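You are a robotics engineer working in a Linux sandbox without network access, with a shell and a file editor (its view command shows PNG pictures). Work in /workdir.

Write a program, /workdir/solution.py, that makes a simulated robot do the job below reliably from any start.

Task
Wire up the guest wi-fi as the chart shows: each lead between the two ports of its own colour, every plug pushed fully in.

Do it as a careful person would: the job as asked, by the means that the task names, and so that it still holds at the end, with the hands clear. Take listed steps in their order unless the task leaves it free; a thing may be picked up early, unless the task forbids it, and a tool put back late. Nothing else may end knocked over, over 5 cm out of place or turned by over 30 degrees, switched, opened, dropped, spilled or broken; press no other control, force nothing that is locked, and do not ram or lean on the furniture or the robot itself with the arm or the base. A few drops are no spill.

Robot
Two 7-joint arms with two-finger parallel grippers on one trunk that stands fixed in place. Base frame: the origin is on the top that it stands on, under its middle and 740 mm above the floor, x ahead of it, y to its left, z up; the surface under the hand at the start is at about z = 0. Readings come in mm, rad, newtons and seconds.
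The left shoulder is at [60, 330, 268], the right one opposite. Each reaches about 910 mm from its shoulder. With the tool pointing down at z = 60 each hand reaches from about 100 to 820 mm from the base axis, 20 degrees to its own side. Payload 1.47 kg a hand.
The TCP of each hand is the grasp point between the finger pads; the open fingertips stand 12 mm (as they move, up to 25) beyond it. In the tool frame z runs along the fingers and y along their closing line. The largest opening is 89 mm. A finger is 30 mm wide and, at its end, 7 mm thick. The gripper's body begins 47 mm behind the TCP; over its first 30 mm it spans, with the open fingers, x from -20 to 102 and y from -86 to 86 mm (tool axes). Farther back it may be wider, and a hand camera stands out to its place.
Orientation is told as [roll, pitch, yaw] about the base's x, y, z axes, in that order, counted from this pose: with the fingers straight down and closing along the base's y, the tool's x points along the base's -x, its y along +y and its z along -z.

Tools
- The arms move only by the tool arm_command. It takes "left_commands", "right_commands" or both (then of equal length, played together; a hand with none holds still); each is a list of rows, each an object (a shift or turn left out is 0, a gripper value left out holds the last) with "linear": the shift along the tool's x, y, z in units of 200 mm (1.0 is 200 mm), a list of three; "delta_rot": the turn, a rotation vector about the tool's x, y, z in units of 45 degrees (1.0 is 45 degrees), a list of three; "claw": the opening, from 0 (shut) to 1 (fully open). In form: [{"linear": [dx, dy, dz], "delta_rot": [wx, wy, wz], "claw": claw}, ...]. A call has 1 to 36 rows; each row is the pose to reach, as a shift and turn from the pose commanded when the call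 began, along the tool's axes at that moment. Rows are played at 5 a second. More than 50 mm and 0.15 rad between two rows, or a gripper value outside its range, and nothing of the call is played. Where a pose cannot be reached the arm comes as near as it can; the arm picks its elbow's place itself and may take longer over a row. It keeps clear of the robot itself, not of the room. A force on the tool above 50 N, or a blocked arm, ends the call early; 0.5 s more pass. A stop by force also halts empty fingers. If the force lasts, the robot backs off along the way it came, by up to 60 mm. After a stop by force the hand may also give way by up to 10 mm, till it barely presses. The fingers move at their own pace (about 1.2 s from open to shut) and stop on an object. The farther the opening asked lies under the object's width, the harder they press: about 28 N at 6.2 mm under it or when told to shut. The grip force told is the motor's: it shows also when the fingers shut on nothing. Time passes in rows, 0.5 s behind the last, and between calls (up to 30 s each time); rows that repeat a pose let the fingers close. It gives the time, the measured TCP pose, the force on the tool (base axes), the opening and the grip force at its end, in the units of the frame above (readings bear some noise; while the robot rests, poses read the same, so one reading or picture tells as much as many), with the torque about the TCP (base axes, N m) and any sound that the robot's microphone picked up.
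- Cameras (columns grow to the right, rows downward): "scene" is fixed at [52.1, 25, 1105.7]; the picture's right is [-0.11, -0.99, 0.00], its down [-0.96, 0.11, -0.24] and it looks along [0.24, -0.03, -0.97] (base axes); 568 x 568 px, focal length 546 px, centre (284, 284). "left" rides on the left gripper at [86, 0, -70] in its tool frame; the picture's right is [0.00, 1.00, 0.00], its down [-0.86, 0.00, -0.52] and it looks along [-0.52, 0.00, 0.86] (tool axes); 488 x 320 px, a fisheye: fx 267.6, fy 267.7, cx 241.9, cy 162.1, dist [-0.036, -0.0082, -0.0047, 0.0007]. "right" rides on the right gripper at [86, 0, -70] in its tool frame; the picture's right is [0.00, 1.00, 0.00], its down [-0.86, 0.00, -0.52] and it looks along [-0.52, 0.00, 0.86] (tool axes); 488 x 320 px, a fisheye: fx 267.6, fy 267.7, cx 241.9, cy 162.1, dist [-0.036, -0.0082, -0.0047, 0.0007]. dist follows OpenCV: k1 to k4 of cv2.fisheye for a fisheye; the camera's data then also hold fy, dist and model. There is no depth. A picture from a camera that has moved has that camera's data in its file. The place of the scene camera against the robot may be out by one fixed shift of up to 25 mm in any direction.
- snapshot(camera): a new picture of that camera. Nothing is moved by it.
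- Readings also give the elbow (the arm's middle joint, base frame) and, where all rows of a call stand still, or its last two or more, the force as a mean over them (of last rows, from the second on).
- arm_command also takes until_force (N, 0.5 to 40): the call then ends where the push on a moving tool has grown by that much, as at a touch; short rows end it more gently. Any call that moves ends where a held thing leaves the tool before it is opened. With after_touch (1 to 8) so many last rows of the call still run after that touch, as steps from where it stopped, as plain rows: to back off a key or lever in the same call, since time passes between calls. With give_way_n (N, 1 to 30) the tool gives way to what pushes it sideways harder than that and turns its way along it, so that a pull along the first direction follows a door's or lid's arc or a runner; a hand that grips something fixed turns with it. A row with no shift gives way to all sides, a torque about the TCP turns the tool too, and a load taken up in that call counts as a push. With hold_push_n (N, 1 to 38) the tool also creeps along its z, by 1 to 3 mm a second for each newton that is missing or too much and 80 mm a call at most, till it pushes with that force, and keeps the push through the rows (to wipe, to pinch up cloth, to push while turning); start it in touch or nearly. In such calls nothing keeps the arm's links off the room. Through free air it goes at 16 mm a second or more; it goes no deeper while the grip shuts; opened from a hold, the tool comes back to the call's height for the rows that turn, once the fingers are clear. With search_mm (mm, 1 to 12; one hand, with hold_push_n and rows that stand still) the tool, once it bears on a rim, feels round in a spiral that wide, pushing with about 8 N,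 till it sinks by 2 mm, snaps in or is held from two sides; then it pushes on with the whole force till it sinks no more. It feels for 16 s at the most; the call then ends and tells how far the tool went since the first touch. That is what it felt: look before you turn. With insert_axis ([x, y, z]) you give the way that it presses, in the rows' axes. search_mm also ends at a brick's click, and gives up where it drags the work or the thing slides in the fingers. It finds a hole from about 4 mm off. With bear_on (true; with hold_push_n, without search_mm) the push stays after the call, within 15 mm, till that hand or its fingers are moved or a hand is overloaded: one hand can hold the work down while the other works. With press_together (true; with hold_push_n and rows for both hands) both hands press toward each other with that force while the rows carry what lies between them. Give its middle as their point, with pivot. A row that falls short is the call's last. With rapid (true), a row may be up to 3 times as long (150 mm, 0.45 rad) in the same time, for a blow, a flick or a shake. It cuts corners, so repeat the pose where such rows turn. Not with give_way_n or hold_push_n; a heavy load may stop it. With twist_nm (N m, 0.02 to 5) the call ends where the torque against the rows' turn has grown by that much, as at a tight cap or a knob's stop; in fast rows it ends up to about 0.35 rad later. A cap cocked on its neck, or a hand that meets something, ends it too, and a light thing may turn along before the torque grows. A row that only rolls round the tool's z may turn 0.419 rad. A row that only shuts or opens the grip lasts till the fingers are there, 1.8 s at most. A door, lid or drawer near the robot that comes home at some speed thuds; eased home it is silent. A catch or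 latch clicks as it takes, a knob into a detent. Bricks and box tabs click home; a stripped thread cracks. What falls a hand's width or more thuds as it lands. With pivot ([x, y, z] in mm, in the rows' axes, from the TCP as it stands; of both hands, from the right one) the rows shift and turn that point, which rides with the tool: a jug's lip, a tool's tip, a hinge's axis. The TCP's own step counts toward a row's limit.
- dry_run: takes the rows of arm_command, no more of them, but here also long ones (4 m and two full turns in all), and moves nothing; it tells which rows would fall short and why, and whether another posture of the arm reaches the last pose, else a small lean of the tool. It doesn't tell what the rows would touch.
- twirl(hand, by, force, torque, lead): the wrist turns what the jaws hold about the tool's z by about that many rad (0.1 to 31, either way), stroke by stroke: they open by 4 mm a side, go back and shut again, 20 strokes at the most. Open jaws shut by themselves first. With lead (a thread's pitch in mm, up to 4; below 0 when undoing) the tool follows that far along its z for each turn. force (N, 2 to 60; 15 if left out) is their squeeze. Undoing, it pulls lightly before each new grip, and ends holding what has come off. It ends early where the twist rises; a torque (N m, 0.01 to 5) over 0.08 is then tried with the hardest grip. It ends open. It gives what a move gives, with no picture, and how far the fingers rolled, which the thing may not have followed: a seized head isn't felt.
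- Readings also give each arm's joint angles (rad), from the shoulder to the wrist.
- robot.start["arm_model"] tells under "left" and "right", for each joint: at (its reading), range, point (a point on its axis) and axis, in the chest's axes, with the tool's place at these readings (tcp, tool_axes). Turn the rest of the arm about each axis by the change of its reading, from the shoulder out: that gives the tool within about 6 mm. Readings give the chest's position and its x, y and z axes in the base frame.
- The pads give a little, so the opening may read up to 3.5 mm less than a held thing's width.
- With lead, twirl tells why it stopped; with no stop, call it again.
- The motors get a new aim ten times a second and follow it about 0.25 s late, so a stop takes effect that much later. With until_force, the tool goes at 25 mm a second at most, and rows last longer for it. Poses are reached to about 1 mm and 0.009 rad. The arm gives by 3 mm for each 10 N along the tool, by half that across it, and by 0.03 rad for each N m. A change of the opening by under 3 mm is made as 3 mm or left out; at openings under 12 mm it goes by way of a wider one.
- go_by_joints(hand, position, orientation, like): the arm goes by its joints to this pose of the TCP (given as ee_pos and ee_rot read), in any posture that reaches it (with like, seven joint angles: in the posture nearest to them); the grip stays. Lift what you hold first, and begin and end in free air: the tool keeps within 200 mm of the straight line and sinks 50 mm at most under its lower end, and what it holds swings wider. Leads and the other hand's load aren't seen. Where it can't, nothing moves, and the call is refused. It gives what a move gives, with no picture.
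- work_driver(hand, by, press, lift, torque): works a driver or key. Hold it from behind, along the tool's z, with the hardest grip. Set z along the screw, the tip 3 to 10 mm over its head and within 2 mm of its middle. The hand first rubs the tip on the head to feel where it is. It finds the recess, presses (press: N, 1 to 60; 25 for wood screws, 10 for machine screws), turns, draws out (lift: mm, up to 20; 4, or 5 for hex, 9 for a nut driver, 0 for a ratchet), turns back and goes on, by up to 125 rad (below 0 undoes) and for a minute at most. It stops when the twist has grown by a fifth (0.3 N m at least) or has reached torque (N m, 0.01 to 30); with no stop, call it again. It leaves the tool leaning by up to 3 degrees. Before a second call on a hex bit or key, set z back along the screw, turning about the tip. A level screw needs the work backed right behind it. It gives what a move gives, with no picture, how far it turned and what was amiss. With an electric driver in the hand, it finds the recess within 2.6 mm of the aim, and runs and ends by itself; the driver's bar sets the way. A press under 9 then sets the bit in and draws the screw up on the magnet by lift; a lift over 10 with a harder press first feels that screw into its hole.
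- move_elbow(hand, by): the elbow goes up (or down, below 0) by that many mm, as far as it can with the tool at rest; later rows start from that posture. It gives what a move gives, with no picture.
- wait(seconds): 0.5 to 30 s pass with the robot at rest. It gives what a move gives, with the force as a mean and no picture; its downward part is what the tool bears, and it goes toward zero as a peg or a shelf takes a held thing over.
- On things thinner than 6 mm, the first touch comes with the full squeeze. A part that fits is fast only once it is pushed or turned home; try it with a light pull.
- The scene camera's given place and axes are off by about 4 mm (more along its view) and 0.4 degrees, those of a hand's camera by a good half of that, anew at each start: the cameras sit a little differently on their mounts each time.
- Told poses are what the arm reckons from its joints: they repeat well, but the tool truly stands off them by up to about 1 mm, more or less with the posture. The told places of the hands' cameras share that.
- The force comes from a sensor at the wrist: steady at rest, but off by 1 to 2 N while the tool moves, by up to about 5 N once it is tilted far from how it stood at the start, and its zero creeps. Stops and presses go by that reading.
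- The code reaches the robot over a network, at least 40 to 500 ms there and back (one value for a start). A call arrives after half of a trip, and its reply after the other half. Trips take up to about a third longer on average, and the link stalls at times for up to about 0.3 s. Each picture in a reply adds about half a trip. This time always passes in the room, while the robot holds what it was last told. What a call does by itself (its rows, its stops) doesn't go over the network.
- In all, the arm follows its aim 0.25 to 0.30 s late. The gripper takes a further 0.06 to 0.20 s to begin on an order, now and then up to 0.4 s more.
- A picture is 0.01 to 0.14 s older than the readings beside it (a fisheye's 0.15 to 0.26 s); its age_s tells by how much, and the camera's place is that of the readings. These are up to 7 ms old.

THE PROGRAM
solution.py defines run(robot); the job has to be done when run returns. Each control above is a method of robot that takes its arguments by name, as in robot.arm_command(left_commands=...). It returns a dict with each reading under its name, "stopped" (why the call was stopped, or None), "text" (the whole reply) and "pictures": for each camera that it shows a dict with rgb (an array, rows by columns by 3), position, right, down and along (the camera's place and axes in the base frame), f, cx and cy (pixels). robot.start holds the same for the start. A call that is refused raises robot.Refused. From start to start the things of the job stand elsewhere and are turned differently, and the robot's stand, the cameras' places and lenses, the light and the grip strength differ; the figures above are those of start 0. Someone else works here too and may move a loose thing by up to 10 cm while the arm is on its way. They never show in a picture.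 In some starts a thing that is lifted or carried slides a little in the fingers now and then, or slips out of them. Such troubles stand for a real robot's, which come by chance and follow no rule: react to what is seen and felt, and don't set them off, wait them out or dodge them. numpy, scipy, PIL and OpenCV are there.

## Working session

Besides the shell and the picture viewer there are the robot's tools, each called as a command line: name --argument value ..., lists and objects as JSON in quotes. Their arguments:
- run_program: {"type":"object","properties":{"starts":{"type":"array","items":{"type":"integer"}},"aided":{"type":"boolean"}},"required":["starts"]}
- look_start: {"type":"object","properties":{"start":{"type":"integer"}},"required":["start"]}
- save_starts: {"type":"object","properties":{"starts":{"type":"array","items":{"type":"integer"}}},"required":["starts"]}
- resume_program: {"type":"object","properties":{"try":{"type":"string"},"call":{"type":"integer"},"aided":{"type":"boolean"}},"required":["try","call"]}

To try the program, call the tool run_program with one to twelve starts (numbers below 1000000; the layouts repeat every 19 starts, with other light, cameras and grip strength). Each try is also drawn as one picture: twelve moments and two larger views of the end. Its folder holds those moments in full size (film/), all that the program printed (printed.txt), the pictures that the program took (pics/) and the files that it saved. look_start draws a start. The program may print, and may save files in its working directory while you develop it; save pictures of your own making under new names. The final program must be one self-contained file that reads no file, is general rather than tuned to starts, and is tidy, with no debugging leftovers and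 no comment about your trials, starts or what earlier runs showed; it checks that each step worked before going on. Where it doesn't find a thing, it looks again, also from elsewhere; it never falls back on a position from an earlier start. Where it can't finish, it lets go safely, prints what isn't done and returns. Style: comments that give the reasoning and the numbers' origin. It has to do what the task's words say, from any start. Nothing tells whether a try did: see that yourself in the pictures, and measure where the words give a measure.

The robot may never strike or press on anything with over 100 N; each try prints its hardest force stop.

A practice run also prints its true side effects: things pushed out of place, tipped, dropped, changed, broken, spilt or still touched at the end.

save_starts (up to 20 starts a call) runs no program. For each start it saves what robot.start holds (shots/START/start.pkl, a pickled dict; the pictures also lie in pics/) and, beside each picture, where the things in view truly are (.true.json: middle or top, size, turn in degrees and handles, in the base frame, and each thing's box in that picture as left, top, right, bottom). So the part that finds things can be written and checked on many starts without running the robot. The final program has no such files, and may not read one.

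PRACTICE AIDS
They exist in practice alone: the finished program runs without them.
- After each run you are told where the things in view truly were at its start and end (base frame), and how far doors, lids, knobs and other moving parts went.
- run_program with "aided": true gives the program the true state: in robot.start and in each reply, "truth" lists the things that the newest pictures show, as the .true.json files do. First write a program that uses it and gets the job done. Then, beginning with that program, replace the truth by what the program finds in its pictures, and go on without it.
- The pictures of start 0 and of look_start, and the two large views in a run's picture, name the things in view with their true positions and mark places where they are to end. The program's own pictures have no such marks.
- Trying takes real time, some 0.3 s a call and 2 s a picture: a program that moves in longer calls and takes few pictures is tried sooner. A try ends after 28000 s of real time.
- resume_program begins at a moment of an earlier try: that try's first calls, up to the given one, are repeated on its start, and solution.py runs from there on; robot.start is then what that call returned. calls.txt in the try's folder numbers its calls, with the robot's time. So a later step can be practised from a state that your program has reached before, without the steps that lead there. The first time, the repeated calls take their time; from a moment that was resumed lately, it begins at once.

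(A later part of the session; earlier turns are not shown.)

```bash
cd /workdir; sed -n 431,830p solution.py
```

```text
        return self.shows(points) & (np.hypot(offset[..., 0], offset[..., 1]) < -1.4 * offset[..., 2])

    def fingertips(self, along=15.0, across=0.0, up=0.0):
        """The outer corners of the fingers' ends, or points offset from them."""
        local = np.array([(along, side * (self.opening / 2 + FINGER + across), reach(self.opening) - up)
                          for side in (-1, 1)])
        return self.tool[0] + local @ self.tool[1].T

    def finger_marks(self):
        """Where the fingertips' corners are in the picture, as (point, pixel) pairs."""
        # Measured in the hand cameras, the outline ends 0.55 mm farther out and 0.9 mm
        # higher than the finger's nominal size says, as the pad stops short of the tip.
        corners = np.array([self.fingertips(along, across, up) for along in (15.0, -15.0)
                            for across in (0.55, -FINGER) for up in (0.9, 15.0)])
        shade, marks = np.minimum(self.value, 0.6), []
        for finger in np.swapaxes(corners, 0, 1):
            outline = self.project(finger)
            u, v = np.round(outline[0]).astype(int)
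            half, room, fine = 9, 18, 8
            drawn = np.full(((2 * half + 1) * fine,) * 2, 255, np.uint8)
            hull = cv2.convexHull(np.round((outline - (u - half, v - half) + 0.5) * fine - 0.5).astype(np.int32))
            cv2.fillConvexPoly(drawn, hull, 0)
            template = cv2.resize(blur(drawn.astype(np.float32), 0.7 * fine), None,
                                  fx=1 / fine, fy=1 / fine, interpolation=cv2.INTER_AREA)
            score, offset = best_match(cv2.getRectSubPix(shade, (2 * (half + room) + 1,) * 2,
                                                         (float(u), float(v))), template)
            if score > 0.93:
                marks.append((finger[0], outline[0] + offset))
        return marks

# ----------------------------------------------------------------------------- ports

PORT_HEIGHT = 50.0            # rough, for the first search; the survey then measures it
PLATE = (27.5, 22.0)          # the coloured plate round each port, width by height
HOLES = {"network": (13.0, 9.3), "barrel": (6.7, 6.7), "usb-a": (13.5, 6.0), "usb-c": (10.0, 4.0)}
KINDS = {"green": ["network"], "yellow": ["network"], "blue": ["network"], "red": ["barrel"],
         "white": ["usb-a", "usb-c"]}


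def plate_template(kind, half_width, half_height, step):
    """A bright plate with its dark hole, on a dark ground."""
    y, z, _ = np.abs(np.moveaxis(grid(np.zeros(3), *np.eye(3)[:2], half_width, half_height, step), -1, 0))
    width, height = HOLES[kind]
    past_hole = np.hypot(y, z) - width / 2 if kind == "barrel" else np.maximum(y - width / 2, z - height / 2)
    within = np.minimum(PLATE[0] / 2 - y, PLATE[1] / 2 - z)
    return ramp(np.minimum(past_hole, within), -0.9, 0.9)


class Port:
    def __init__(self, colour, kind, point):
        self.colour, self.kind, self.point = colour, kind, point
        self.sightings = []     # (view, pixel of the hole's middle)
        self.filled = False
        self.gap = 0.0          # how far its plug was last seen to stand out
        self.doubt = 0.0        # over 1 where the plug does not look fully in
        self.redone = False     # whether its plug has been drawn out again

    def __str__(self):
        return "%s %s port at y = %.0f" % (self.colour, self.kind, self.point[1])


def scan_for_plates(view, colour, depths, yaw):
    """Likely plates of one colour as (score, point), in upright planes at these distances."""
    step, ahead, across = 1.5, heading(yaw), heading(yaw + np.pi / 2)
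    template = plate_template(KINDS[colour][0], 18.0, 12.0, step)
    ring = template / template.sum()
    image = view.maps[colour] * (1.0 if colour == "white" else view.value)
    scores, middles = [], []
    for depth in depths:
        points = grid(depth * ahead + PORT_HEIGHT * UP, across, UP, 700.0, 12.0, step)
        strip = view.sample(image, points)
        middle = points[len(points) // 2, template.shape[1] // 2:-(template.shape[1] // 2)]
        vivid = cv2.matchTemplate(strip, ring, cv2.TM_CCORR)[0] > 0.25
        scores.append(cv2.matchTemplate(strip, template, cv2.TM_CCOEFF_NORMED)[0] * vivid * view.shows(middle))
        middles.append(middle)
    scores, middles = np.concatenate(scores), np.concatenate(middles)
    return strongest([(scores[k], middles[k]) for k in np.flatnonzero(scores > 0.55)], 30.0)


def strongest(candidates, apart):
    """Candidates (score, point, ...) by falling score, without those near a better one."""
    kept = []
    for candidate in sorted(candidates, key=lambda c: -c[0]):
        if all(np.linalg.norm(candidate[1] - other[1]) > apart for other in kept):
            kept.append(candidate)
    return kept


def face_line(points):
    """Distance and yaw of the upright plane that most of these points lie in."""
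    points = np.array(points)
    slopes = [(a[0] - b[0]) / (a[1] - b[1]) for a in points for b in points if a[1] - b[1] > 60.0]
    yaw = -np.arctan(np.median(slopes)) if slopes else 0.0
    return np.median(points @ heading(yaw)), yaw


def find_row(views):
    """Distance and yaw of the boxes' fronts, from the coloured plates; None if too few show."""
    plates = [plate for colour in HUES for plate in strongest(
        [plate for view in views for plate in scan_for_plates(view, colour, np.arange(330, 560, 3.0), 0.0)],
        30.0)[:2]]
    return face_line([point for _, point in plates]) if len(plates) >= 3 else None


def find_ports(views, depth, yaw):
    """Up to two ports of each colour. Looking only along the row leaves out chart and lettering."""
    return [Port(colour, KINDS[colour][0], point) for colour in COLOURS for _, point in strongest(
        [plate for view in views for plate in scan_for_plates(view, colour, depth + np.arange(-8, 9, 2.0), yaw)],
        30.0)[:2]]


def sight_hole(view, port, yaw, kind, room=7.0, half_width=12.0, half_height=9.5):
    """Match the inside of a port's plate: (score, point of the hole's middle on the face)."""
    step, across = 0.25, heading(yaw + np.pi / 2)
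    patch = view.sample(view.value, grid(port.point, across, UP, half_width + room, half_height + room, step))
    score, offset = best_match(patch, plate_template(kind, half_width, half_height, step))
    return score, port.point + step * (offset[0] * across + offset[1] * UP)


def measure_ports(ports, views, arms):
    """Fit the ports' places and the cameras' seats on their mounts to all sightings at once.

    The fingertips, whose place on the tool is known, tie each camera to its hand.
    """
    _, yaw = face_line([port.point for port in ports])
    for port in ports:
        near = [view for view in views
                if view.shows(grid(port.point, heading(yaw + np.pi / 2), UP, 14.0, 14.0, 14.0)).all()
                and np.linalg.norm(port.point - view.place()[0]) < 330.0]
        matches = {kind: [sight_hole(view, port, yaw, kind) for view in near] for kind in KINDS[port.colour]}
        port.kind = max(matches, key=lambda kind: sum(score for score, _ in matches[kind]))
        port.sightings = [(view, view.project(point))
                          for view, (score, point) in zip(near, matches[port.kind]) if score > 0.7]
    marks = [(view, *mark) for view in views for mark in view.finger_marks()]
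    rough = np.array([port.point for port in ports])

    def misfit(unknown):
        mounts = dict(zip(arms, unknown[:12].reshape(2, 6)))
        points = unknown[12:].reshape(-1, 3)
        # Each term is scaled by its likely error: 0.4 mm for a told pose, 0.8 px for a
        # fingertip, 1.5 to 3 mm and 0.003 rad for a mount, 15 mm for the rough places.
        terms = [(view.project(point, mounts[view.arm]) - pixel) / view.picture["f"]
                 * np.linalg.norm(point - view.picture["position"]) / 0.4
                 for port, point in zip(ports, points) for view, pixel in port.sightings]
        terms += [(view.project(point, mounts[view.arm]) - pixel) / 0.8 for view, point, pixel in marks]
        terms += [mount / (1.5, 1.5, 3.0, 0.003, 0.003, 0.003) for mount in mounts.values()]
        # The boxes stand in one row with their ports at one height.
        line = np.polyval(np.polyfit(points[:, 1], points[:, 0], 1), points[:, 1])
        return np.concatenate([*terms, points[:, 0] - line, points[:, 2] - points[:, 2].mean(),
                               (points - rough).ravel() / 15.0])

    # False matches are weighed down from round to round.
    fit, weights = np.concatenate([*(arm.mount for arm in arms), rough.ravel()]), 1.0
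    for _ in range(4):
        fit = least_squares(lambda unknown: weights * misfit(unknown), fit, x_scale="jac", max_nfev=3).x
        weights = 1.0 / np.sqrt(1.0 + (misfit(fit) / 2.5) ** 4)
    for arm, mount in zip(arms, fit[:12].reshape(2, 6)):
        arm.mount = mount
    for port, point in zip(ports, fit[12:].reshape(-1, 3)):
        port.point = point

# ----------------------------------------------------------------------------- plugs

# Width, height and length of a plug's body and the length of its metal tip, in mm.
Size = namedtuple("Size", "width height length tip")
SIZES = {"network": Size(15.0, 13.0, 25.0, 14.0), "barrel": Size(12.0, 12.0, 25.0, 11.0),
         "usb-a": Size(17.0, 10.0, 25.0, 10.0), "usb-c": Size(13.0, 9.0, 23.0, 7.5)}
NECK = 6.0        # width of the sleeve that leads from the body to the cord
HIDDEN = 0.45     # what a piece of outline counts where another lead lies over it
CHAMFER = 2.0     # the body's edges are rounded, so its outline lies this far under its top


class Plug:
    """A plug lying on the table: `point` is under the middle of its body's front face."""

    def __init__(self, colour, kind, point, yaw, score, view):
        self.colour, self.kind, self.size = colour, kind, SIZES[kind]
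        self.point, self.yaw, self.score, self.view = point, yaw, score, view
        self.middle = self.at(-self.size.length / 2)

    def at(self, ahead, left=0.0, up=0.0):
        """Points given in the plug's own axes."""
        ahead, left, up = (np.asarray(v)[..., None] for v in (ahead, left, up))
        return self.point + ahead * heading(self.yaw) + left * heading(self.yaw + np.pi / 2) + up * UP

    def places(self, points):
        """Points as seen from above in the plug's own axes: (ahead, left)."""
        return (points - self.point) @ np.stack([heading(self.yaw), heading(self.yaw + np.pi / 2)], 1)

    def covers(self, points, rear, front):
        """Which points fall, in the plug's picture, on its own stretch from `rear` to `front`."""
        hit = False
        for height in (0.0, self.size.height):
            ahead, left = np.moveaxis(self.places(self.view.along_sight(points, height)), -1, 0)
            hit |= (np.abs(left) < self.size.width / 2 + 1.5) & (ahead > rear) & (ahead < front)
        return hit

    def shown_in(self, view):
        return view.sees_table(self.at([0, 0, -25, -25, -40], [-10, 10, -10, 10, 0], 7.0)).all()


def outline_score(view, colour, size, places, gap, base=0.0):
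    """How well a plug's outline fits the picture at each place (x, y of its middle, yaw).

    Pairs of points `gap` inside and outside the outline are compared. Sharp edges count
    and slow changes do not, so a white plug is found in the hand's shadow as well.
    """
    width, length = size.width / 2, size.length / 2
    edges = [(a, side * width, 0, side) for side in (-1, 1) for a in np.linspace(2 - length, length - 2, 6)]
    edges += [(length, b * (width - 1.5), 1, 0) for b in (-1, -0.8, 0.8, 1)]
    edges += [(-length, b * (width - 1.0), -1, 0) for b in (-1, 1)]
    # The neck and the cord tell the rear from the front.
    edges += [(-length - back, side * half, 0, side) for side in (-1, 1)
              for back, half in ((5, 3.3), (10, 2.6), (15, 2.0), (20, 2.0))]
    edges = np.array(edges)
    spin = np.exp(1j * places[:, 2:])
    spot = (places[:, :1] + 1j * places[:, 1:2]) + spin * (edges[:, 0] + 1j * edges[:, 1])
    normal = spin * (edges[:, 2] + 1j * edges[:, 3])
    body = edges[:, 0] >= -length
    top = np.where(body, size.height - CHAMFER, size.height / 2) + np.zeros(spot.shape)
    # A side that faces the camera is seen down to the table.
    facing = body & (((complex(*view.place()[0][:2]) - spot) * normal.conj()).real > 0)
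    inner = spot - np.where(body, gap, np.abs(edges[:, 1])) * normal
    core = spot - np.where(body, width, np.abs(edges[:, 1])) * normal
    outer = spot + np.where(body, gap, gap + 1.0) * normal
    points = np.concatenate([np.stack([flat.real, flat.imag, base + height], -1)
                             for flat, height in ((inner, top), (core, top), (outer, top * ~facing))])
    level, foreign = (view.sample(image, points).reshape(3, -1, len(edges)) for image in
                      (view.grey if colour == "white" else view.maps[colour], view.foreign[colour]))
    if colour == "white":
        # White plastic is at least 1.25 times as bright as the table beside it.
        inside = np.minimum(level[0], np.where(foreign[1] > 0.3, level[0], level[1]))
        contrast = np.where(foreign[2] > 0.5, HIDDEN, np.tanh((inside - level[2]) / 0.22))
    else:
        foreign = foreign * (1 - level)
        contrast = np.minimum(level[0], level[1] + foreign[1]) - level[2]
    # A cord hides a third of the outline at most; what hides more is another plug.
    neutral = HIDDEN * ramp(foreign[0].mean(1, keepdims=True), 0.5, 0.33)
    contrast = contrast + foreign[0] * (neutral - contrast)
    parts = np.stack([part.mean(1) for part in np.split(contrast, [6, 12, 16, 18], axis=1)])
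    if base:
        parts[2] = parts[3]     # up in a port, the front blends into the plate of the same colour
    # Sides, front, rear and neck; the weakest count again, since a bare cord lacks only a front.
    score = (0.18, 0.18, 0.14, 0.06, 0.18) @ parts + (0.19, 0.07) @ np.sort(parts[[0, 1, 2, 4]], axis=0)[:2]
    # With its neck hidden a plug fits either way round; then it more likely faces the boxes.
    return score + 0.15 * np.minimum(np.cos(places[:, 2]), 0.0)


def fit_plug(view, colour, kind, middle):
    """The best fitting plug of this kind near a point, from coarse to fine."""
    size = SIZES[kind]
    pixel = np.linalg.norm(middle - view.place()[0]) / view.picture["f"]
    best = np.array([*middle[:2], 0.0])
    for span, swing, turns, gap in ((6.0, np.pi, 31, 2.5), (2.4, 0.15, 7, 1.5), (0.9, 0.05, 7, 1.0)):
        shifts = np.linspace(-span, span, 7)
        places = best + np.stack(np.meshgrid(shifts, shifts, np.linspace(-swing, swing, turns)), -1).reshape(-1, 3)
        scores = outline_score(view, colour, size, places, max(gap, 1.7 * pixel))
        best = places[np.argmax(scores)]
        if scores.max() < 0.3:
            break
    point = np.array([*best[:2], 0.0]) + size.length / 2 * heading(best[2])
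    return Plug(colour, kind, point, wrap(best[2]), scores.max(), view)


def find_plugs(view, allowed, kinds):
    """Loose plugs of these kinds (by colour); `allowed` tells where on the table they may lie."""
    step, origin = 2.0, view.place()[0]
    points = grid(np.array([origin[0], origin[1], 7.0]), *np.eye(3)[:2], *[min(1.5 * origin[2], 420.0)] * 2, step)
    usable = view.sees_table(points) & allowed(points)
    plugs = []
    for colour in kinds:
        plain = 1 - view.sample(view.foreign[colour], points)
        if colour == "white":
            plain = plain * usable + 1e-4
            level = view.sample(view.grey, points) * plain
            close, wide = (blur(level, sigma / step) / blur(plain, sigma / step) for sigma in (3.0, 9.0))
            blobs = (close - wide) * 8 * plain
        else:
            blobs = blur(view.sample(view.maps[colour], points), 4.5 / step) / np.maximum(blur(plain, 4.5 / step), 0.5)
        peaks = usable & (blobs > 0.45) & (blobs == cv2.dilate(blobs, np.ones((9, 9))))
        seeds = strongest(list(zip(blobs[peaks], points[peaks])), 12.0)[:8]
        fits = [fit_plug(view, colour, kind, seed) for _, seed in seeds for kind in kinds[colour]]
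        fits = [(plug.score, plug.middle, plug) for plug in fits if plug.score > 0.45 and plug.shown_in(view)]
        plugs += [plug for _, _, plug in strongest(fits, 22.0)]
    return plugs


def cords(view, points, colours):
    """Where leads of these colours show in a patch of points that lie 1 mm apart."""
    found = np.zeros(points.shape[:2], bool)
    for colour in colours:
        if colour == "white":
            level = np.clip(150 + 60 * view.sample(view.grey, points), 0, 255).astype(np.uint8)
            bright = level.astype(int) - cv2.medianBlur(level, 17) > 11     # by a fifth
            found |= bright & (view.sample(view.foreign[colour], points) < 0.2)
        else:
            found |= view.sample(view.maps[colour], points) > 0.5
    return found & view.shows(points)


def surroundings(plug, lying, hanging, drape):
    """Places (ahead, left) in the plug's axes where cords lie beside it, lie on it, and hang.

    One picture has no depth, so each colour is looked for at the height where its lead
    should be: on the table, or at the height `drape` gives for a lead that is plugged in.
    """
    view, size = plug.view, plug.size
    ahead, left = np.meshgrid(np.arange(-70.0, 31.0), np.arange(-40.0, 41.0))
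    table = plug.at(ahead, left, 3.0)
    beside = cords(view, table, lying) & ~plug.covers(table, -90.0, size.tip + 3.0)
    top = plug.at(ahead, left, size.height + 2.0)
    upon = cords(view, top, set(lying) - {plug.colour, "white"})
    if plug.colour != "white" and "white" in lying:
        # A white cord shows as a gap in the body's own colour.
        gap = view.sample(view.maps[plug.colour] + view.foreign[plug.colour], top) < 0.2
        upon |= gap & (ahead < -4) & (ahead > 2 - size.length)
    upon &= (np.abs(left) < size.width / 2 - 3.5) & (ahead > -size.length - 6) & (ahead < size.tip)
    air = plug.at(ahead, left, drape(table))
    above = cords(view, air, set(hanging) - {plug.colour, "white"})
    if plug.colour != "white" and "white" in hanging:
        # The plug's metal tip is as bright as a white cord.
        above |= cords(view, air, ["white"]) & ~plug.covers(air, -3.0, size.tip + 3.0)
    return [np.stack([ahead[where], left[where]], 1) for where in (beside, upon, above)]


def seating(view, port, yaw):
    """How well a plug's outline fits in front of a port, how far it stands out and how far askew."""
    size = SIZES[port.kind]
    gaps, skews, shifts = (values.ravel() for values in np.meshgrid(
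        np.linspace(-4.0, 9.0, 27), np.linspace(-0.36, 0.36, 19), np.linspace(-2.25, 2.25, 7)))
    offsets = 1j * shifts - (gaps + size.length / 2) * np.exp(1j * skews)
    middles = complex(*port.point[:2]) + np.exp(1j * yaw) * offsets
    scores = outline_score(view, port.colour, size, np.column_stack([middles.real, middles.imag, yaw + skews]),
                           1.0, port.point[2] - size.height / 2)
    best = np.argmax(scores)
    return scores[best], gaps[best], skews[best]

# ----------------------------------------------------------------------------- grasps

TRAVEL = 95.0         # TCP height at which fingers and a held plug clear the plugs already in
HOVER = 70.0          # from this far back along the tool the camera sees round the plug
# With the fingers' middle this far behind the plug's front, 6 mm of the body stay free
# of the 30 mm wide fingers, so the plug may creep in them and still go home.
PUSH_GRIP = 21.0
CORD_GRIP = 46.0      # on the neck and cord behind the body, for a plug that is hemmed in
DEEP, SHALLOW = 1.3, 4.8      # fingertips just over the table, or just over a 4 mm cord on it


class Grasp:
    """A way to take a lying plug by its sides.

    `back` is how far behind the plug's front the fingertips' middle comes, `floor` how high
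    over the table, `spare` how much wider than the plug they open. `lean` tips the wrist
    toward the plug's front, which reaches plugs close to the robot. With `skew` the hand
    is turned against the plug, which the closing fingers then turn into line. `flip` puts
    the camera on the front's side. Only an upright grasp at PUSH_GRIP serves to plug in.
    """

    def __init__(self, plug, back, floor, spare, lean, skew, flip):
        self.plug, self.back, self.floor, self.lean, self.skew, self.flip = plug, back, floor, lean, skew, flip
        self.yaw = plug.yaw + skew
        self.width = NECK if back == CORD_GRIP else plug.size.width
        self.opening = max(self.width, 10.0) + spare + 36.0 * abs(np.tan(skew))
        self.style = (back, floor, lean, skew, flip)
        self.can_push = back == PUSH_GRIP and not lean
        self.pose = place, tool = self.pose_for(plug.at(-back) + back * heading(self.yaw), self.yaw)
        # The plug has to show past the fingertips, so a grip farther back starts higher. Where
        # the lean makes the camera's view flatter, it is steep enough only from straight above.
        away = UP if tool[2, 0] < -0.01 else -tool[:, 2]
        self.hover = place + (HOVER + max(0.0, back - PUSH_GRIP) + 60.0 * max(0.0, -tool[2, 0])) * away, tool
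        self.cost, self.covered = 0.0, False

    def pose_for(self, point, yaw):
        """The tool's pose when the plug's front stands over `point` at this yaw."""
        tool = attitude(yaw + np.pi, -self.lean) if self.flip else attitude(yaw, self.lean)
        tips = point - self.back * heading(yaw) + (self.floor + 15.0 * abs(np.sin(self.lean))) * UP
        return tips - reach(self.width) * tool[:, 2], tool

    def hull(self, goal):
        """Points all over fingers, knuckles and the gripper's underside at a pose."""
        half = self.opening / 2
        slices = ((25.0, -15, 15, half + FINGER), (3.0, -15, 15, half + 13.0), (-15.0, -19, 19, half + 28.0),
                  (-47.0, -20, 35, half + 45.0), (-47.0, 35, 102, 30.0), (-110.0, -45, 102, 45.0))
        local = [(x, y, z) for z, front, rear, out in slices
                 for x in np.linspace(front, rear, 4) for y in np.linspace(-out, out, 9)]
        return goal[0] + np.array(local) @ goal[1].T

    def from_grip(self, places):
        """Places (ahead, left) in the plug's axes, as seen from the grip in the hand's."""
        return (places + (self.back, 0.0)) @ turn((0.0, 0.0, self.skew))[:2, :2]

    def under_fingers(self, places, margin):
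        return (np.abs(places) < (15.0 + margin, self.opening / 2 + FINGER + margin)).all(1)

    def judge(self, *obstacles):
        """Add to the cost what lies in the fingers' way, and note if lifting would hook a cord."""
        def share(hits):
            return min(np.count_nonzero(hits) / 15, 1.0)    # 15 square mm are surely a cord

        beside, upon, above, bodies = map(self.from_grip, obstacles)
```

```bash
cd /workdir; sed -n 831,1210p solution.py
```

```text
        shallow = self.floor == SHALLOW
        # A hanging cord slips aside from one fingertip, but both together would drag it down.
        pressed = [share(self.under_fingers(above, 1.0) & (side * above[:, 1] > self.opening / 2 - 1.0))
                   for side in (-1, 1)]
        self.cost += (2.0 * shallow + (1.0 if shallow else 6.0) * share(self.under_fingers(beside, 1.0))
                      + 8.0 * share(self.under_fingers(upon, 1.0)) + 1.5 * max(pressed) + 7.0 * min(pressed)
                      + 12.0 * self.under_fingers(bodies, 1.5).any())
        # A cord behind the fingers just slides off backward when the plug rises.
        ahead, left = np.concatenate([upon, above]).T
        self.covered = share((ahead > -13.0) & (ahead < self.back + self.plug.size.tip)
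                             & (np.abs(left) < self.opening / 2 - 1.0)) == 1.0


# Where the fingers take hold, their lean and skew, and what such a grasp costs if nothing is in its
# way. All but the first need a second grasp after the plug has been laid down in a better place.
STYLES = [(back, lean, 0.0, effort) for back, lean, effort in (
    (PUSH_GRIP, 0.0, 0.0), (PUSH_GRIP, 0.25, 4.2), (PUSH_GRIP, -0.15, 4.4), (PUSH_GRIP, -0.25, 4.6),
    (PUSH_GRIP, -0.35, 5.0), (8.0, -0.35, 5.2), (13.0, 0.45, 4.8), (5.0, 0.58, 5.3), (8.0, 0.7, 5.6),
    (30.0, 0.0, 5.0), (3.0, 0.0, 5.0), (-4.0, 0.0, 6.0),
    (CORD_GRIP, 0.0, 6.5), (CORD_GRIP, -0.12, 6.8), (CORD_GRIP, -0.25, 7.0))]
STYLES += [(12.0, lean, skew, 7.0 + abs(lean) + 3.0 * abs(skew))
           for lean in (0.0, 0.3, 0.5, 0.7, -0.35, -0.6) for skew in (-0.8, -0.45, 0.45, 0.8)]
STYLES += [(18.0, -0.6, 0.0, 7.0)]


def possible_grasps(plug, others, cord_places):
    """The plug's grasps, each with the opening that suits its surroundings best."""
    # Other plugs with their stiff necks are too tall to reach over.
    bodies = plug.places(np.array([other.at(ahead, left * other.size.width / 2) for other in others
                                   for ahead in np.linspace(-36, other.size.tip, 10)
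                                   for left in (-1, 0, 1)]).reshape(-1, 3))
    grasps = []
    for back, lean, skew, effort in STYLES:
        for flip, floor in product((False, True), (DEEP,) if back == CORD_GRIP or skew else (DEEP, SHALLOW)):
            options = [Grasp(plug, back, floor, spare, lean, skew, flip) for spare in (13.0, 9.0, 5.5)]
            for grasp in options:
                grasp.cost = effort + (options[0].opening - grasp.opening) / 10
                grasp.judge(*cord_places, bodies)
            grasps.append(min(options, key=lambda grasp: grasp.cost + 3.0 * grasp.covered))
    return grasps

# ----------------------------------------------------------------------------- the job

WALL_GAP = 218.0      # the side walls stand this far beyond the outermost ports
HANDS_APART = 250.0   # sideways; each gripper is 172 mm wide
ACROSS = 110.0        # how far a hand may work beyond the robot's middle
SURE = 0.62           # cords and shadows fit a plug's outline less well than this
# Millimetres that the arm gives for each newton at the tool (ahead, left, up). A push ahead
# also makes it dip, which would jam the plug if the command did not rise with it.
GIVE = np.array([[0.5, 0.0, 0.22], [0.0, 0.25, 0.0], [0.22, 0.0, 0.33]])
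# Plugs need 5 to 45 N and the arm stops at 50. A plug that resists is more often wedged than
# stiff, and from about 38 N it slides in the fingers, so the hardest push comes last.
PUSH_LIMITS = (30.0, 36.0, 46.0)
# The light pull draws out a plug that is not latched; the firm one is as much as the fingers hold.
LIGHT_PULL, FIRM_PULL = 8.0, 32.0

SLIDES = ((-45, 0), (-32, 35), (-32, -35), (0, 45), (0, -45), (-65, 0), (-45, 50), (-45, -50))
BLOCKED = 9.0         # cost of hanging a cord over a loose plug: more than laying that plug aside

Move = namedtuple("Move", "cost arm grasp port path plan plugs_in")


class Job:
    def __init__(self, robot):
        self.arms = [Arm(robot, "left"), Arm(robot, "right")]
        for arm in self.arms:
            # Until the ports tell more, go no farther out than now or than the shoulder needs.
            arm.wall = max(490.0, arm.outreach(arm.joints[None])[0] + 10.0)
        self.ports, self.plugs, self.views = [], [], []
        self.failures = []          # (where a plug lay, style of the grasp that failed there)
        self.laid = {colour: [] for colour in COLOURS}      # where a lead's plugs have been laid down
        self.loops_over = {colour: set() for colour in COLOURS}     # loops closed round a lead's loose plug
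        self.second_thoughts = Counter()    # how often a lead was put off after a close look
        self.searches = 0

    # ---- places

    def set_row(self, depth, yaw):
        self.face, self.yaw = depth, yaw
        self.ahead, self.across = heading(yaw), heading(yaw + np.pi / 2)

    def before_row(self, distance, sideways, height):
        return (self.face - distance) * self.ahead + sideways * self.across + height * UP

    def distance(self, points):
        return self.face - points @ self.ahead

    def empty_ports(self, colour):
        return [port for port in self.ports if port.colour == colour and not port.filled]

    def on_table(self, points):
        """Where a loose plug may lie: before the board, between the walls, off the arms' feet."""
        free = (self.distance(points) > 7.0) & (points[..., 0] > 90.0)
        for arm in self.arms:
            free &= (arm.side * points[..., 1] < arm.wall + 15.0) \
                & (np.linalg.norm((points - arm.shoulder)[..., :2], axis=-1) > 80.0)
        return free

    def clear_of_row(self, points):
        """Whether the hand's points, coming from above, miss the boxes and the plugs in them."""
        distance = self.distance(points)
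        hit = (distance < 5.0) & (points[:, 2] < 88.0)
        for port in self.ports:
            if port.filled:
                hit |= (distance < 42.0) & (np.abs((points - port.point) @ self.across) < 11.0) \
                    & (points[:, 2] < port.point[2] + 10.0)
        return not hit.any()

    def make_room(self, arm, path):
        """Send the other hand aside if this one is going to need the place."""
        other = self.arms[arm is self.arms[0]]
        needed = max(other.side * goal[0][1] for goal in [arm.aim, *path]) + HANDS_APART
        if other.side * other.aim[0][1] < needed:
            other.go(*[pose((x, other.side * max(y, needed + 5.0), 190.0), yaw)
                       for x, y in ((340, 270), (360, 200), (360, 340), (400, 270)) for yaw in (0.0, np.pi)])

    def look_from(self, arm, choices, opening=None):
        """A picture from one of these poses, or None where the arm has no room for any."""
        try:
            self.make_room(arm, choices)
            arm.go(*choices, opening=opening)
        except Trouble:
            return None
        self.views.append(arm.look())
        return self.views[-1]

    def nearer_arm(self, sideways):
        return self.arms[int(sideways < 0)]

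    # ---- finding the ports

    def first_look(self):
        """Find the row of boxes from where the cameras see their fronts."""
        for places in (((340, 170, -0.3), (350, 140, -0.2), (340, 250, -0.2), (380, 130, -0.2)),
                       ((310, 140, -0.15), (330, 130, 0.0)), ((420, 140, -0.3), (440, 130, -0.2))):
            for arm in sorted(self.arms, key=lambda arm: arm.side * arm.pose[0][1]):
                self.look_from(arm, [pose((x, arm.side * y, 190.0), 0.0, pitch) for x, y, pitch in places])
            row = find_row(self.views)
            if row:
                return self.set_row(*row)
        raise Trouble("the ports are nowhere to be seen")

    def look_at_row(self, arm, sideways, pitch, swing):
        """A close picture of the ports; the open fingers stay over the boxes' tops."""
        self.look_from(arm, [pose(self.before_row(15.0 - 65.0 * lean, sideways, 115.0), self.yaw + yaw, lean)
                             for lean, yaw in ((pitch, swing), (pitch / 2, swing), (pitch / 2, 0.0), (0.0, 0.0))],
                       FULL_OPENING)

    def survey_ports(self):
        """Measure all ten ports; varied views also calibrate the hand cameras."""
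        self.first_look()
        self.list_ports()
        for arm in self.arms:
            outer = max([arm.side * port.point @ self.across - 30.0 for port in self.ports] + [200.0])
            for share, pitch, swing in ((0.0, -0.45, 0.0), (0.33, -0.1, 0.3), (0.67, -0.45, -0.2), (1.0, -0.2, 0.0)):
                self.look_at_row(arm, arm.side * (50.0 + share * (outer - 50.0)), pitch, arm.side * swing)
            # Here the fingertips show against the light table.
            self.look_from(arm, [pose(self.before_row(100.0, arm.side * y, TRAVEL)) for y in (250, 200, 150)])
        for pitch in (-0.3, -0.1, None):
            self.list_ports()
            measure_ports(self.ports, self.views, self.arms)
            self.set_row(*face_line([port.point for port in self.ports]))
            places = [port.point @ self.across for port in self.ports if len(port.sightings) < 2]
            if len(self.ports) < 2 * len(COLOURS):
                places += list(np.linspace(130.0 - self.arms[1].wall, self.arms[0].wall - 130.0, 6))
            if not places or pitch is None:
                break
            for sideways in sorted(places):
                self.look_at_row(self.nearer_arm(sideways), sideways, pitch, 0.0)
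        self.ports = [port for port in self.ports if port.sightings]
        for port in self.ports:
            port.sightings = []
        self.views = []

    def list_ports(self):
        self.ports = find_ports(self.views, self.face, self.yaw)
        if len(self.ports) < 3:
            raise Trouble("too few ports were found")
        for arm in self.arms:
            arm.wall = max([490.0] + [arm.side * port.point[1] + WALL_GAP for port in self.ports])

    # ---- finding the plugs

    def note(self, view):
        """Bring the list of loose plugs up to date with a picture."""
        if view is None:
            return
        self.views = self.views[-8:]
        kinds = {colour: {port.kind for port in self.empty_ports(colour)} for colour in COLOURS}
        found = [plug for plug in find_plugs(view, self.on_table, {c: k for c, k in kinds.items() if k})
                 if self.on_table(plug.middle) and not self.is_plugged(plug)]
        plugs = list(found)
        for old in self.plugs:
            twins = [new for new in found
                     if new.colour == old.colour and np.linalg.norm(new.middle - old.middle) < 25.0]
            if not twins:
                # It may only be hidden, so its place is still kept clear, but it is in doubt.
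                old.score = min(old.score, SURE) - 0.05 if old.shown_in(view) else old.score
                plugs.append(old)
            elif np.linalg.norm(twins[0].point - old.point) < 8.0:
                twins[0].score = max(twins[0].score, old.score - 0.1)
        self.plugs = [plug for colour in COLOURS for plug in sorted(
            (plug for plug in plugs if plug.colour == colour and plug.kind in kinds[colour] and plug.score > 0.4),
            key=lambda plug: -plug.score - 0.1 * (plug in found))[:len(self.empty_ports(colour))]]

    def is_plugged(self, plug):
        """Whether what seems to lie on the table is in fact a plug up in its port."""
        return any(port.filled and port.colour == plug.colour and np.linalg.norm(
            plug.view.along_sight(plug.middle, port.point[2]) - port.point + 15.0 * self.ahead) < 22.0
            for port in self.ports)

    def unmatched_ports(self):
        """The empty ports of those leads whose loose plugs are not all known for sure."""
        sure = Counter(plug.colour for plug in self.plugs if plug.score > SURE)
        return [port for colour in COLOURS for port in self.empty_ports(colour)
                if sure[colour] < len(self.empty_ports(colour))]

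    def overview(self, arm, sideways, distance=70.0, height=225.0, pitch=0.25):
        """Look down on the table, toward the board or from over it, whichever is easier."""
        sideways = arm.side * min(arm.side * sideways, arm.wall - 130.0)
        choices = []
        for inward, lean in ((0.0, pitch), (40.0, pitch), (0.0, pitch / 2), (80.0, pitch / 2)):
            y = sideways - arm.side * inward
            choices += [pose(self.before_row(distance, y, height), 0.0, lean),
                        pose(self.before_row(distance + 35.0, y, height), np.pi, 0.25 - lean / 2)]
        self.note(self.look_from(arm, choices, 28.0))

    def search_table(self):
        """Look for missing plugs, first near their ports, and each time from other places."""
        distance, height, pitch, count = ((70, 225, 0.25, 2), (90, 190, 0.5, 3), (40, 150, 0.15, 3),
                                          (130, 170, 0.6, 4))[self.searches % 4]
        self.searches += 1
        stations = [arm.side * y for arm in self.arms
                    for y in np.linspace(80.0, arm.wall - 110.0 - 200.0 / count, count)]
        while stations and self.unmatched_ports():
            sideways = min(stations, key=lambda y: min(abs(y - port.point[1]) for port in self.unmatched_ports()))
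            stations.remove(sideways)
            self.overview(self.nearer_arm(sideways), sideways, distance, height, pitch)

    def targets(self):
        """The port for each loose plug; so that no cord is twisted, the left plug gets the left one."""
        ports_of = {}
        for colour in COLOURS:
            ports = sorted(self.empty_ports(colour), key=lambda port: port.point[1])
            plugs = sorted((plug for plug in self.plugs if plug.colour == colour), key=lambda plug: plug.middle[1])
            for rank, plug in enumerate(plugs):
                fitting = [port for port in ports if port.kind == plug.kind]
                if fitting:
                    ports_of[plug] = fitting[rank] if len(fitting) == len(plugs) else \
                        min(fitting, key=lambda port: abs(port.point[1] - plug.middle[1]))
        return ports_of

    # ---- hanging cords

    def drape(self, points):
        """Height of a plugged-in lead's cord over these places: it sags from its stiff neck."""
        return np.interp(self.distance(points), (40.0, 105.0, 150.0), (PORT_HEIGHT, 30.0, 16.0))

    def hang(self, port):
        """Seen from above, where the cord runs from this port to the bottom of its loop."""
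        spans = [other.point - port.point for other in self.ports if other.colour == port.colour and other is not port]
        span = spans[0] if spans else np.zeros(3)
        # Finished leads hang as rounded U's: 163 mm deep between ports 100 mm apart, 138 at 250.
        depth, angle = 180.0 - np.linalg.norm(span) / 6, np.linspace(0.0, np.pi / 2, 30)[:, None]
        curve = ((1 - np.abs(np.cos(angle)) ** 0.8) * span / 2
                 - (33.0 + (depth - 33.0) * np.sin(angle) ** 0.8) * self.ahead)
        return port.point + np.concatenate([[-15.0 * self.ahead], curve])

    def hangs_over(self, port, plug):
        """Whether a cord from this port would be in the way of taking the plug."""
        cord = self.hang(port)
        if port.colour == plug.colour:
            cord = cord[self.distance(cord) < 100.0]    # farther back it bends toward this plug
        ahead, left = plug.places(cord).T
        # The fingers are 21 mm wide to each side; at the height of the plugged-in body
        # it is their knuckles, which are twice as wide.
        body = self.distance(cord) < 45.0
        return ((np.abs(left) < 26.0 + 27.0 * body) & (ahead > -42.0) & (ahead < 22.0 - 12.0 * body)).any()

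    def encloses(self, colour, point):
        """Whether this lead's loop, once it is finished, runs round a point on the table."""
        halves = [self.hang(port)[:, :2] for port in self.ports if port.colour == colour]
        loop = np.concatenate([halves[0], halves[-1][::-1]]).astype(np.float32)
        return cv2.pointPolygonTest(loop, (float(point[0]), float(point[1])), False) > 0

    def surroundings(self, plug):
        lying = [colour for colour in COLOURS if self.empty_ports(colour)]
        hanging = {port.colour for port in self.ports if port.filled}
        return surroundings(plug, lying, hanging, self.drape)

    # ---- choosing the next move

    def way_to_port(self, grasp, port):
        """Lift, carry, line up, home and up again."""
        home = grasp.pose_for(port.point - grasp.plug.size.height / 2 * UP, self.yaw)
        before = (home[0] - (grasp.plug.size.tip + 15.0) * self.ahead, home[1])
        return [raised(grasp.pose, TRAVEL), raised(before, TRAVEL), before,
                (home[0] + 15.0 * self.ahead, home[1]), raised(home, 130.0)]

    def spot_cost(self, plug, port, point, yaw):
        """How bad a place this is to leave the plug for a later grasp."""
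        there = Plug(plug.colour, plug.kind, point, yaw, plug.score, plug.view)
        patch = grid(there.at(-15.0, 0.0, 3.0), heading(yaw), heading(yaw + np.pi / 2), 30.0, 25.0, 1.0)
        view = next((view for view in self.views[::-1] if view.sees_table(patch[::10, ::10]).all()), None)
        lying = [colour for colour in COLOURS if self.empty_ports(colour) and colour != plug.colour]
        cost = 8.0 * cords(view, patch, lying).mean() if view else 0.3
        cost += sum(6.0 * (np.linalg.norm(other.middle - there.middle) < 48.0)
                    for other in self.plugs if other is not plug)
        cost += sum(4.0 if other.filled else 2.0 for other in self.ports
                    if other is not port and self.hangs_over(other, there))
        # A bent cord may spring the plug 25 mm toward the board, so each new try goes farther back.
        # A place from which a plug had to be moved again is not likely to do better next time.
        tried = self.laid[plug.colour]
        best = min(92.0 + 20.0 * len(tried), 135.0)
        cost += sum(2.0 * ramp(np.linalg.norm((there.middle - place)[:2]), 70.0, 25.0) for place in tried)
        cost += abs((point - port.point) @ self.across) / 400 + abs(self.distance(point) - best) / 60
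        # An upright hand gets no nearer than 235 mm to its shoulder; a cord spans 250 mm.
        cost += sum(2.0 * ramp(np.linalg.norm((there.middle - arm.shoulder)[:2]), 240.0, 205.0) for arm in self.arms)
        mates = [other.point for other in self.ports if other.colour == plug.colour and other.filled]
        mates += [other.point for other in self.plugs if other.colour == plug.colour and other is not plug]
        return cost + sum(max(0.0, np.linalg.norm(point - mate) - 250.0) / 10 for mate in mates)

    def free_spots(self, plug, port, sliding):
        """Places (cost, point) to lay the plug down, or to slide it to."""
        # Lifted out of a loop that lies over its cord, the plug would drag that loop along and
        # could lever its plugs loose. That is worse than a second grasp.
        loops = [colour for colour in self.loops_over[plug.colour]
                 if not sliding and self.encloses(colour, plug.middle)]

        def cost(point):
            return (self.spot_cost(plug, port, point, plug.yaw if sliding else self.yaw)
                    + 5.0 * sum(not self.encloses(colour, point - 30.0 * self.ahead) for colour in loops))

        if sliding:
            # The way there must not lead through another plug.
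            rows = [[plug.at(*step)] for step in SLIDES if self.distance(plug.at(*step)) > 35.0 and all(
                np.linalg.norm(plug.at(step[0] / 2 - 15.0, step[1] / 2) - other.middle) > 35.0
                for other in self.plugs if other is not plug)]
        else:
            # From 90 mm on, the camera clears the boxes whichever way round the hand is turned;
            # a hand that leans far over needs twice that.
            ends = sorted([plug.point @ self.across, port.point @ self.across])
            along = np.arange(ends[0] - 100.0, ends[1] + 100.0, 15.0)
            rows = [[self.before_row(distance, sideways, 0.0) for sideways in along]
                    for distance in (72.0, 92.0, 112.0, 135.0, 165.0, 195.0)]
        return [(-merit, point) for row in rows for merit, point in strongest(
            [(-cost(point), point) for point in row if np.linalg.norm(point - plug.point) > 25.0], 25.0)[:4]]

    def ways_to_spots(self, grasp, spots):
        """Ways (cost, poses) to carry the plug to a spot, lay it down and go up again."""
        for cost, point in spots:
            # Turned only a little, the hand reaches spots where it could not turn all the way.
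            for final in (grasp.yaw,) if grasp.covered else (self.yaw, 0.7 * grasp.yaw):
                down = grasp.pose_for(point, final)
                # Under another cord the plug stays on the table; the fingers then let that cord go.
                height = grasp.pose[0][2] + 2.0 if grasp.covered else TRAVEL
                if self.clear_of_row(grasp.hull(down)):
                    yield cost, [raised(grasp.pose, height), raised(down, height), down, raised(down, 130.0)]

    def urgency(self, plug):
        """Cost for the order of work: plugs near the board first, and begun leads."""
        distance = self.distance(plug.point)
        # When one end goes in, the stiff cord turns the other, which is bad close to the board.
        mate_first = any(other.colour == plug.colour and self.distance(other.point) < min(distance, 70.0)
                         for other in self.plugs)
        return (distance / 150 + 2.5 * mate_first + len(self.empty_ports(plug.colour))
                + 3.0 * (1 - plug.score) + 5.0 * (plug.score <= SURE))

    def options(self, only, patience):
        """All grasps worth planning: (cost, arm, grasp, port, added cost to plug in, to lay down)."""
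        targets = self.targets()
        blockers = {}
        for plug, port in targets.items():
            cords_from = [end for end in self.ports if end is port or end.colour == port.colour and end.filled]
            blockers[plug] = [other for other in self.plugs if other is not plug
                              and any(self.hangs_over(end, other) for end in cords_from)]
        for plug, port in targets.items():
            if only not in (None, plug):
                continue
            wait = BLOCKED + len(blockers[plug]) if blockers[plug] else 0.0
```

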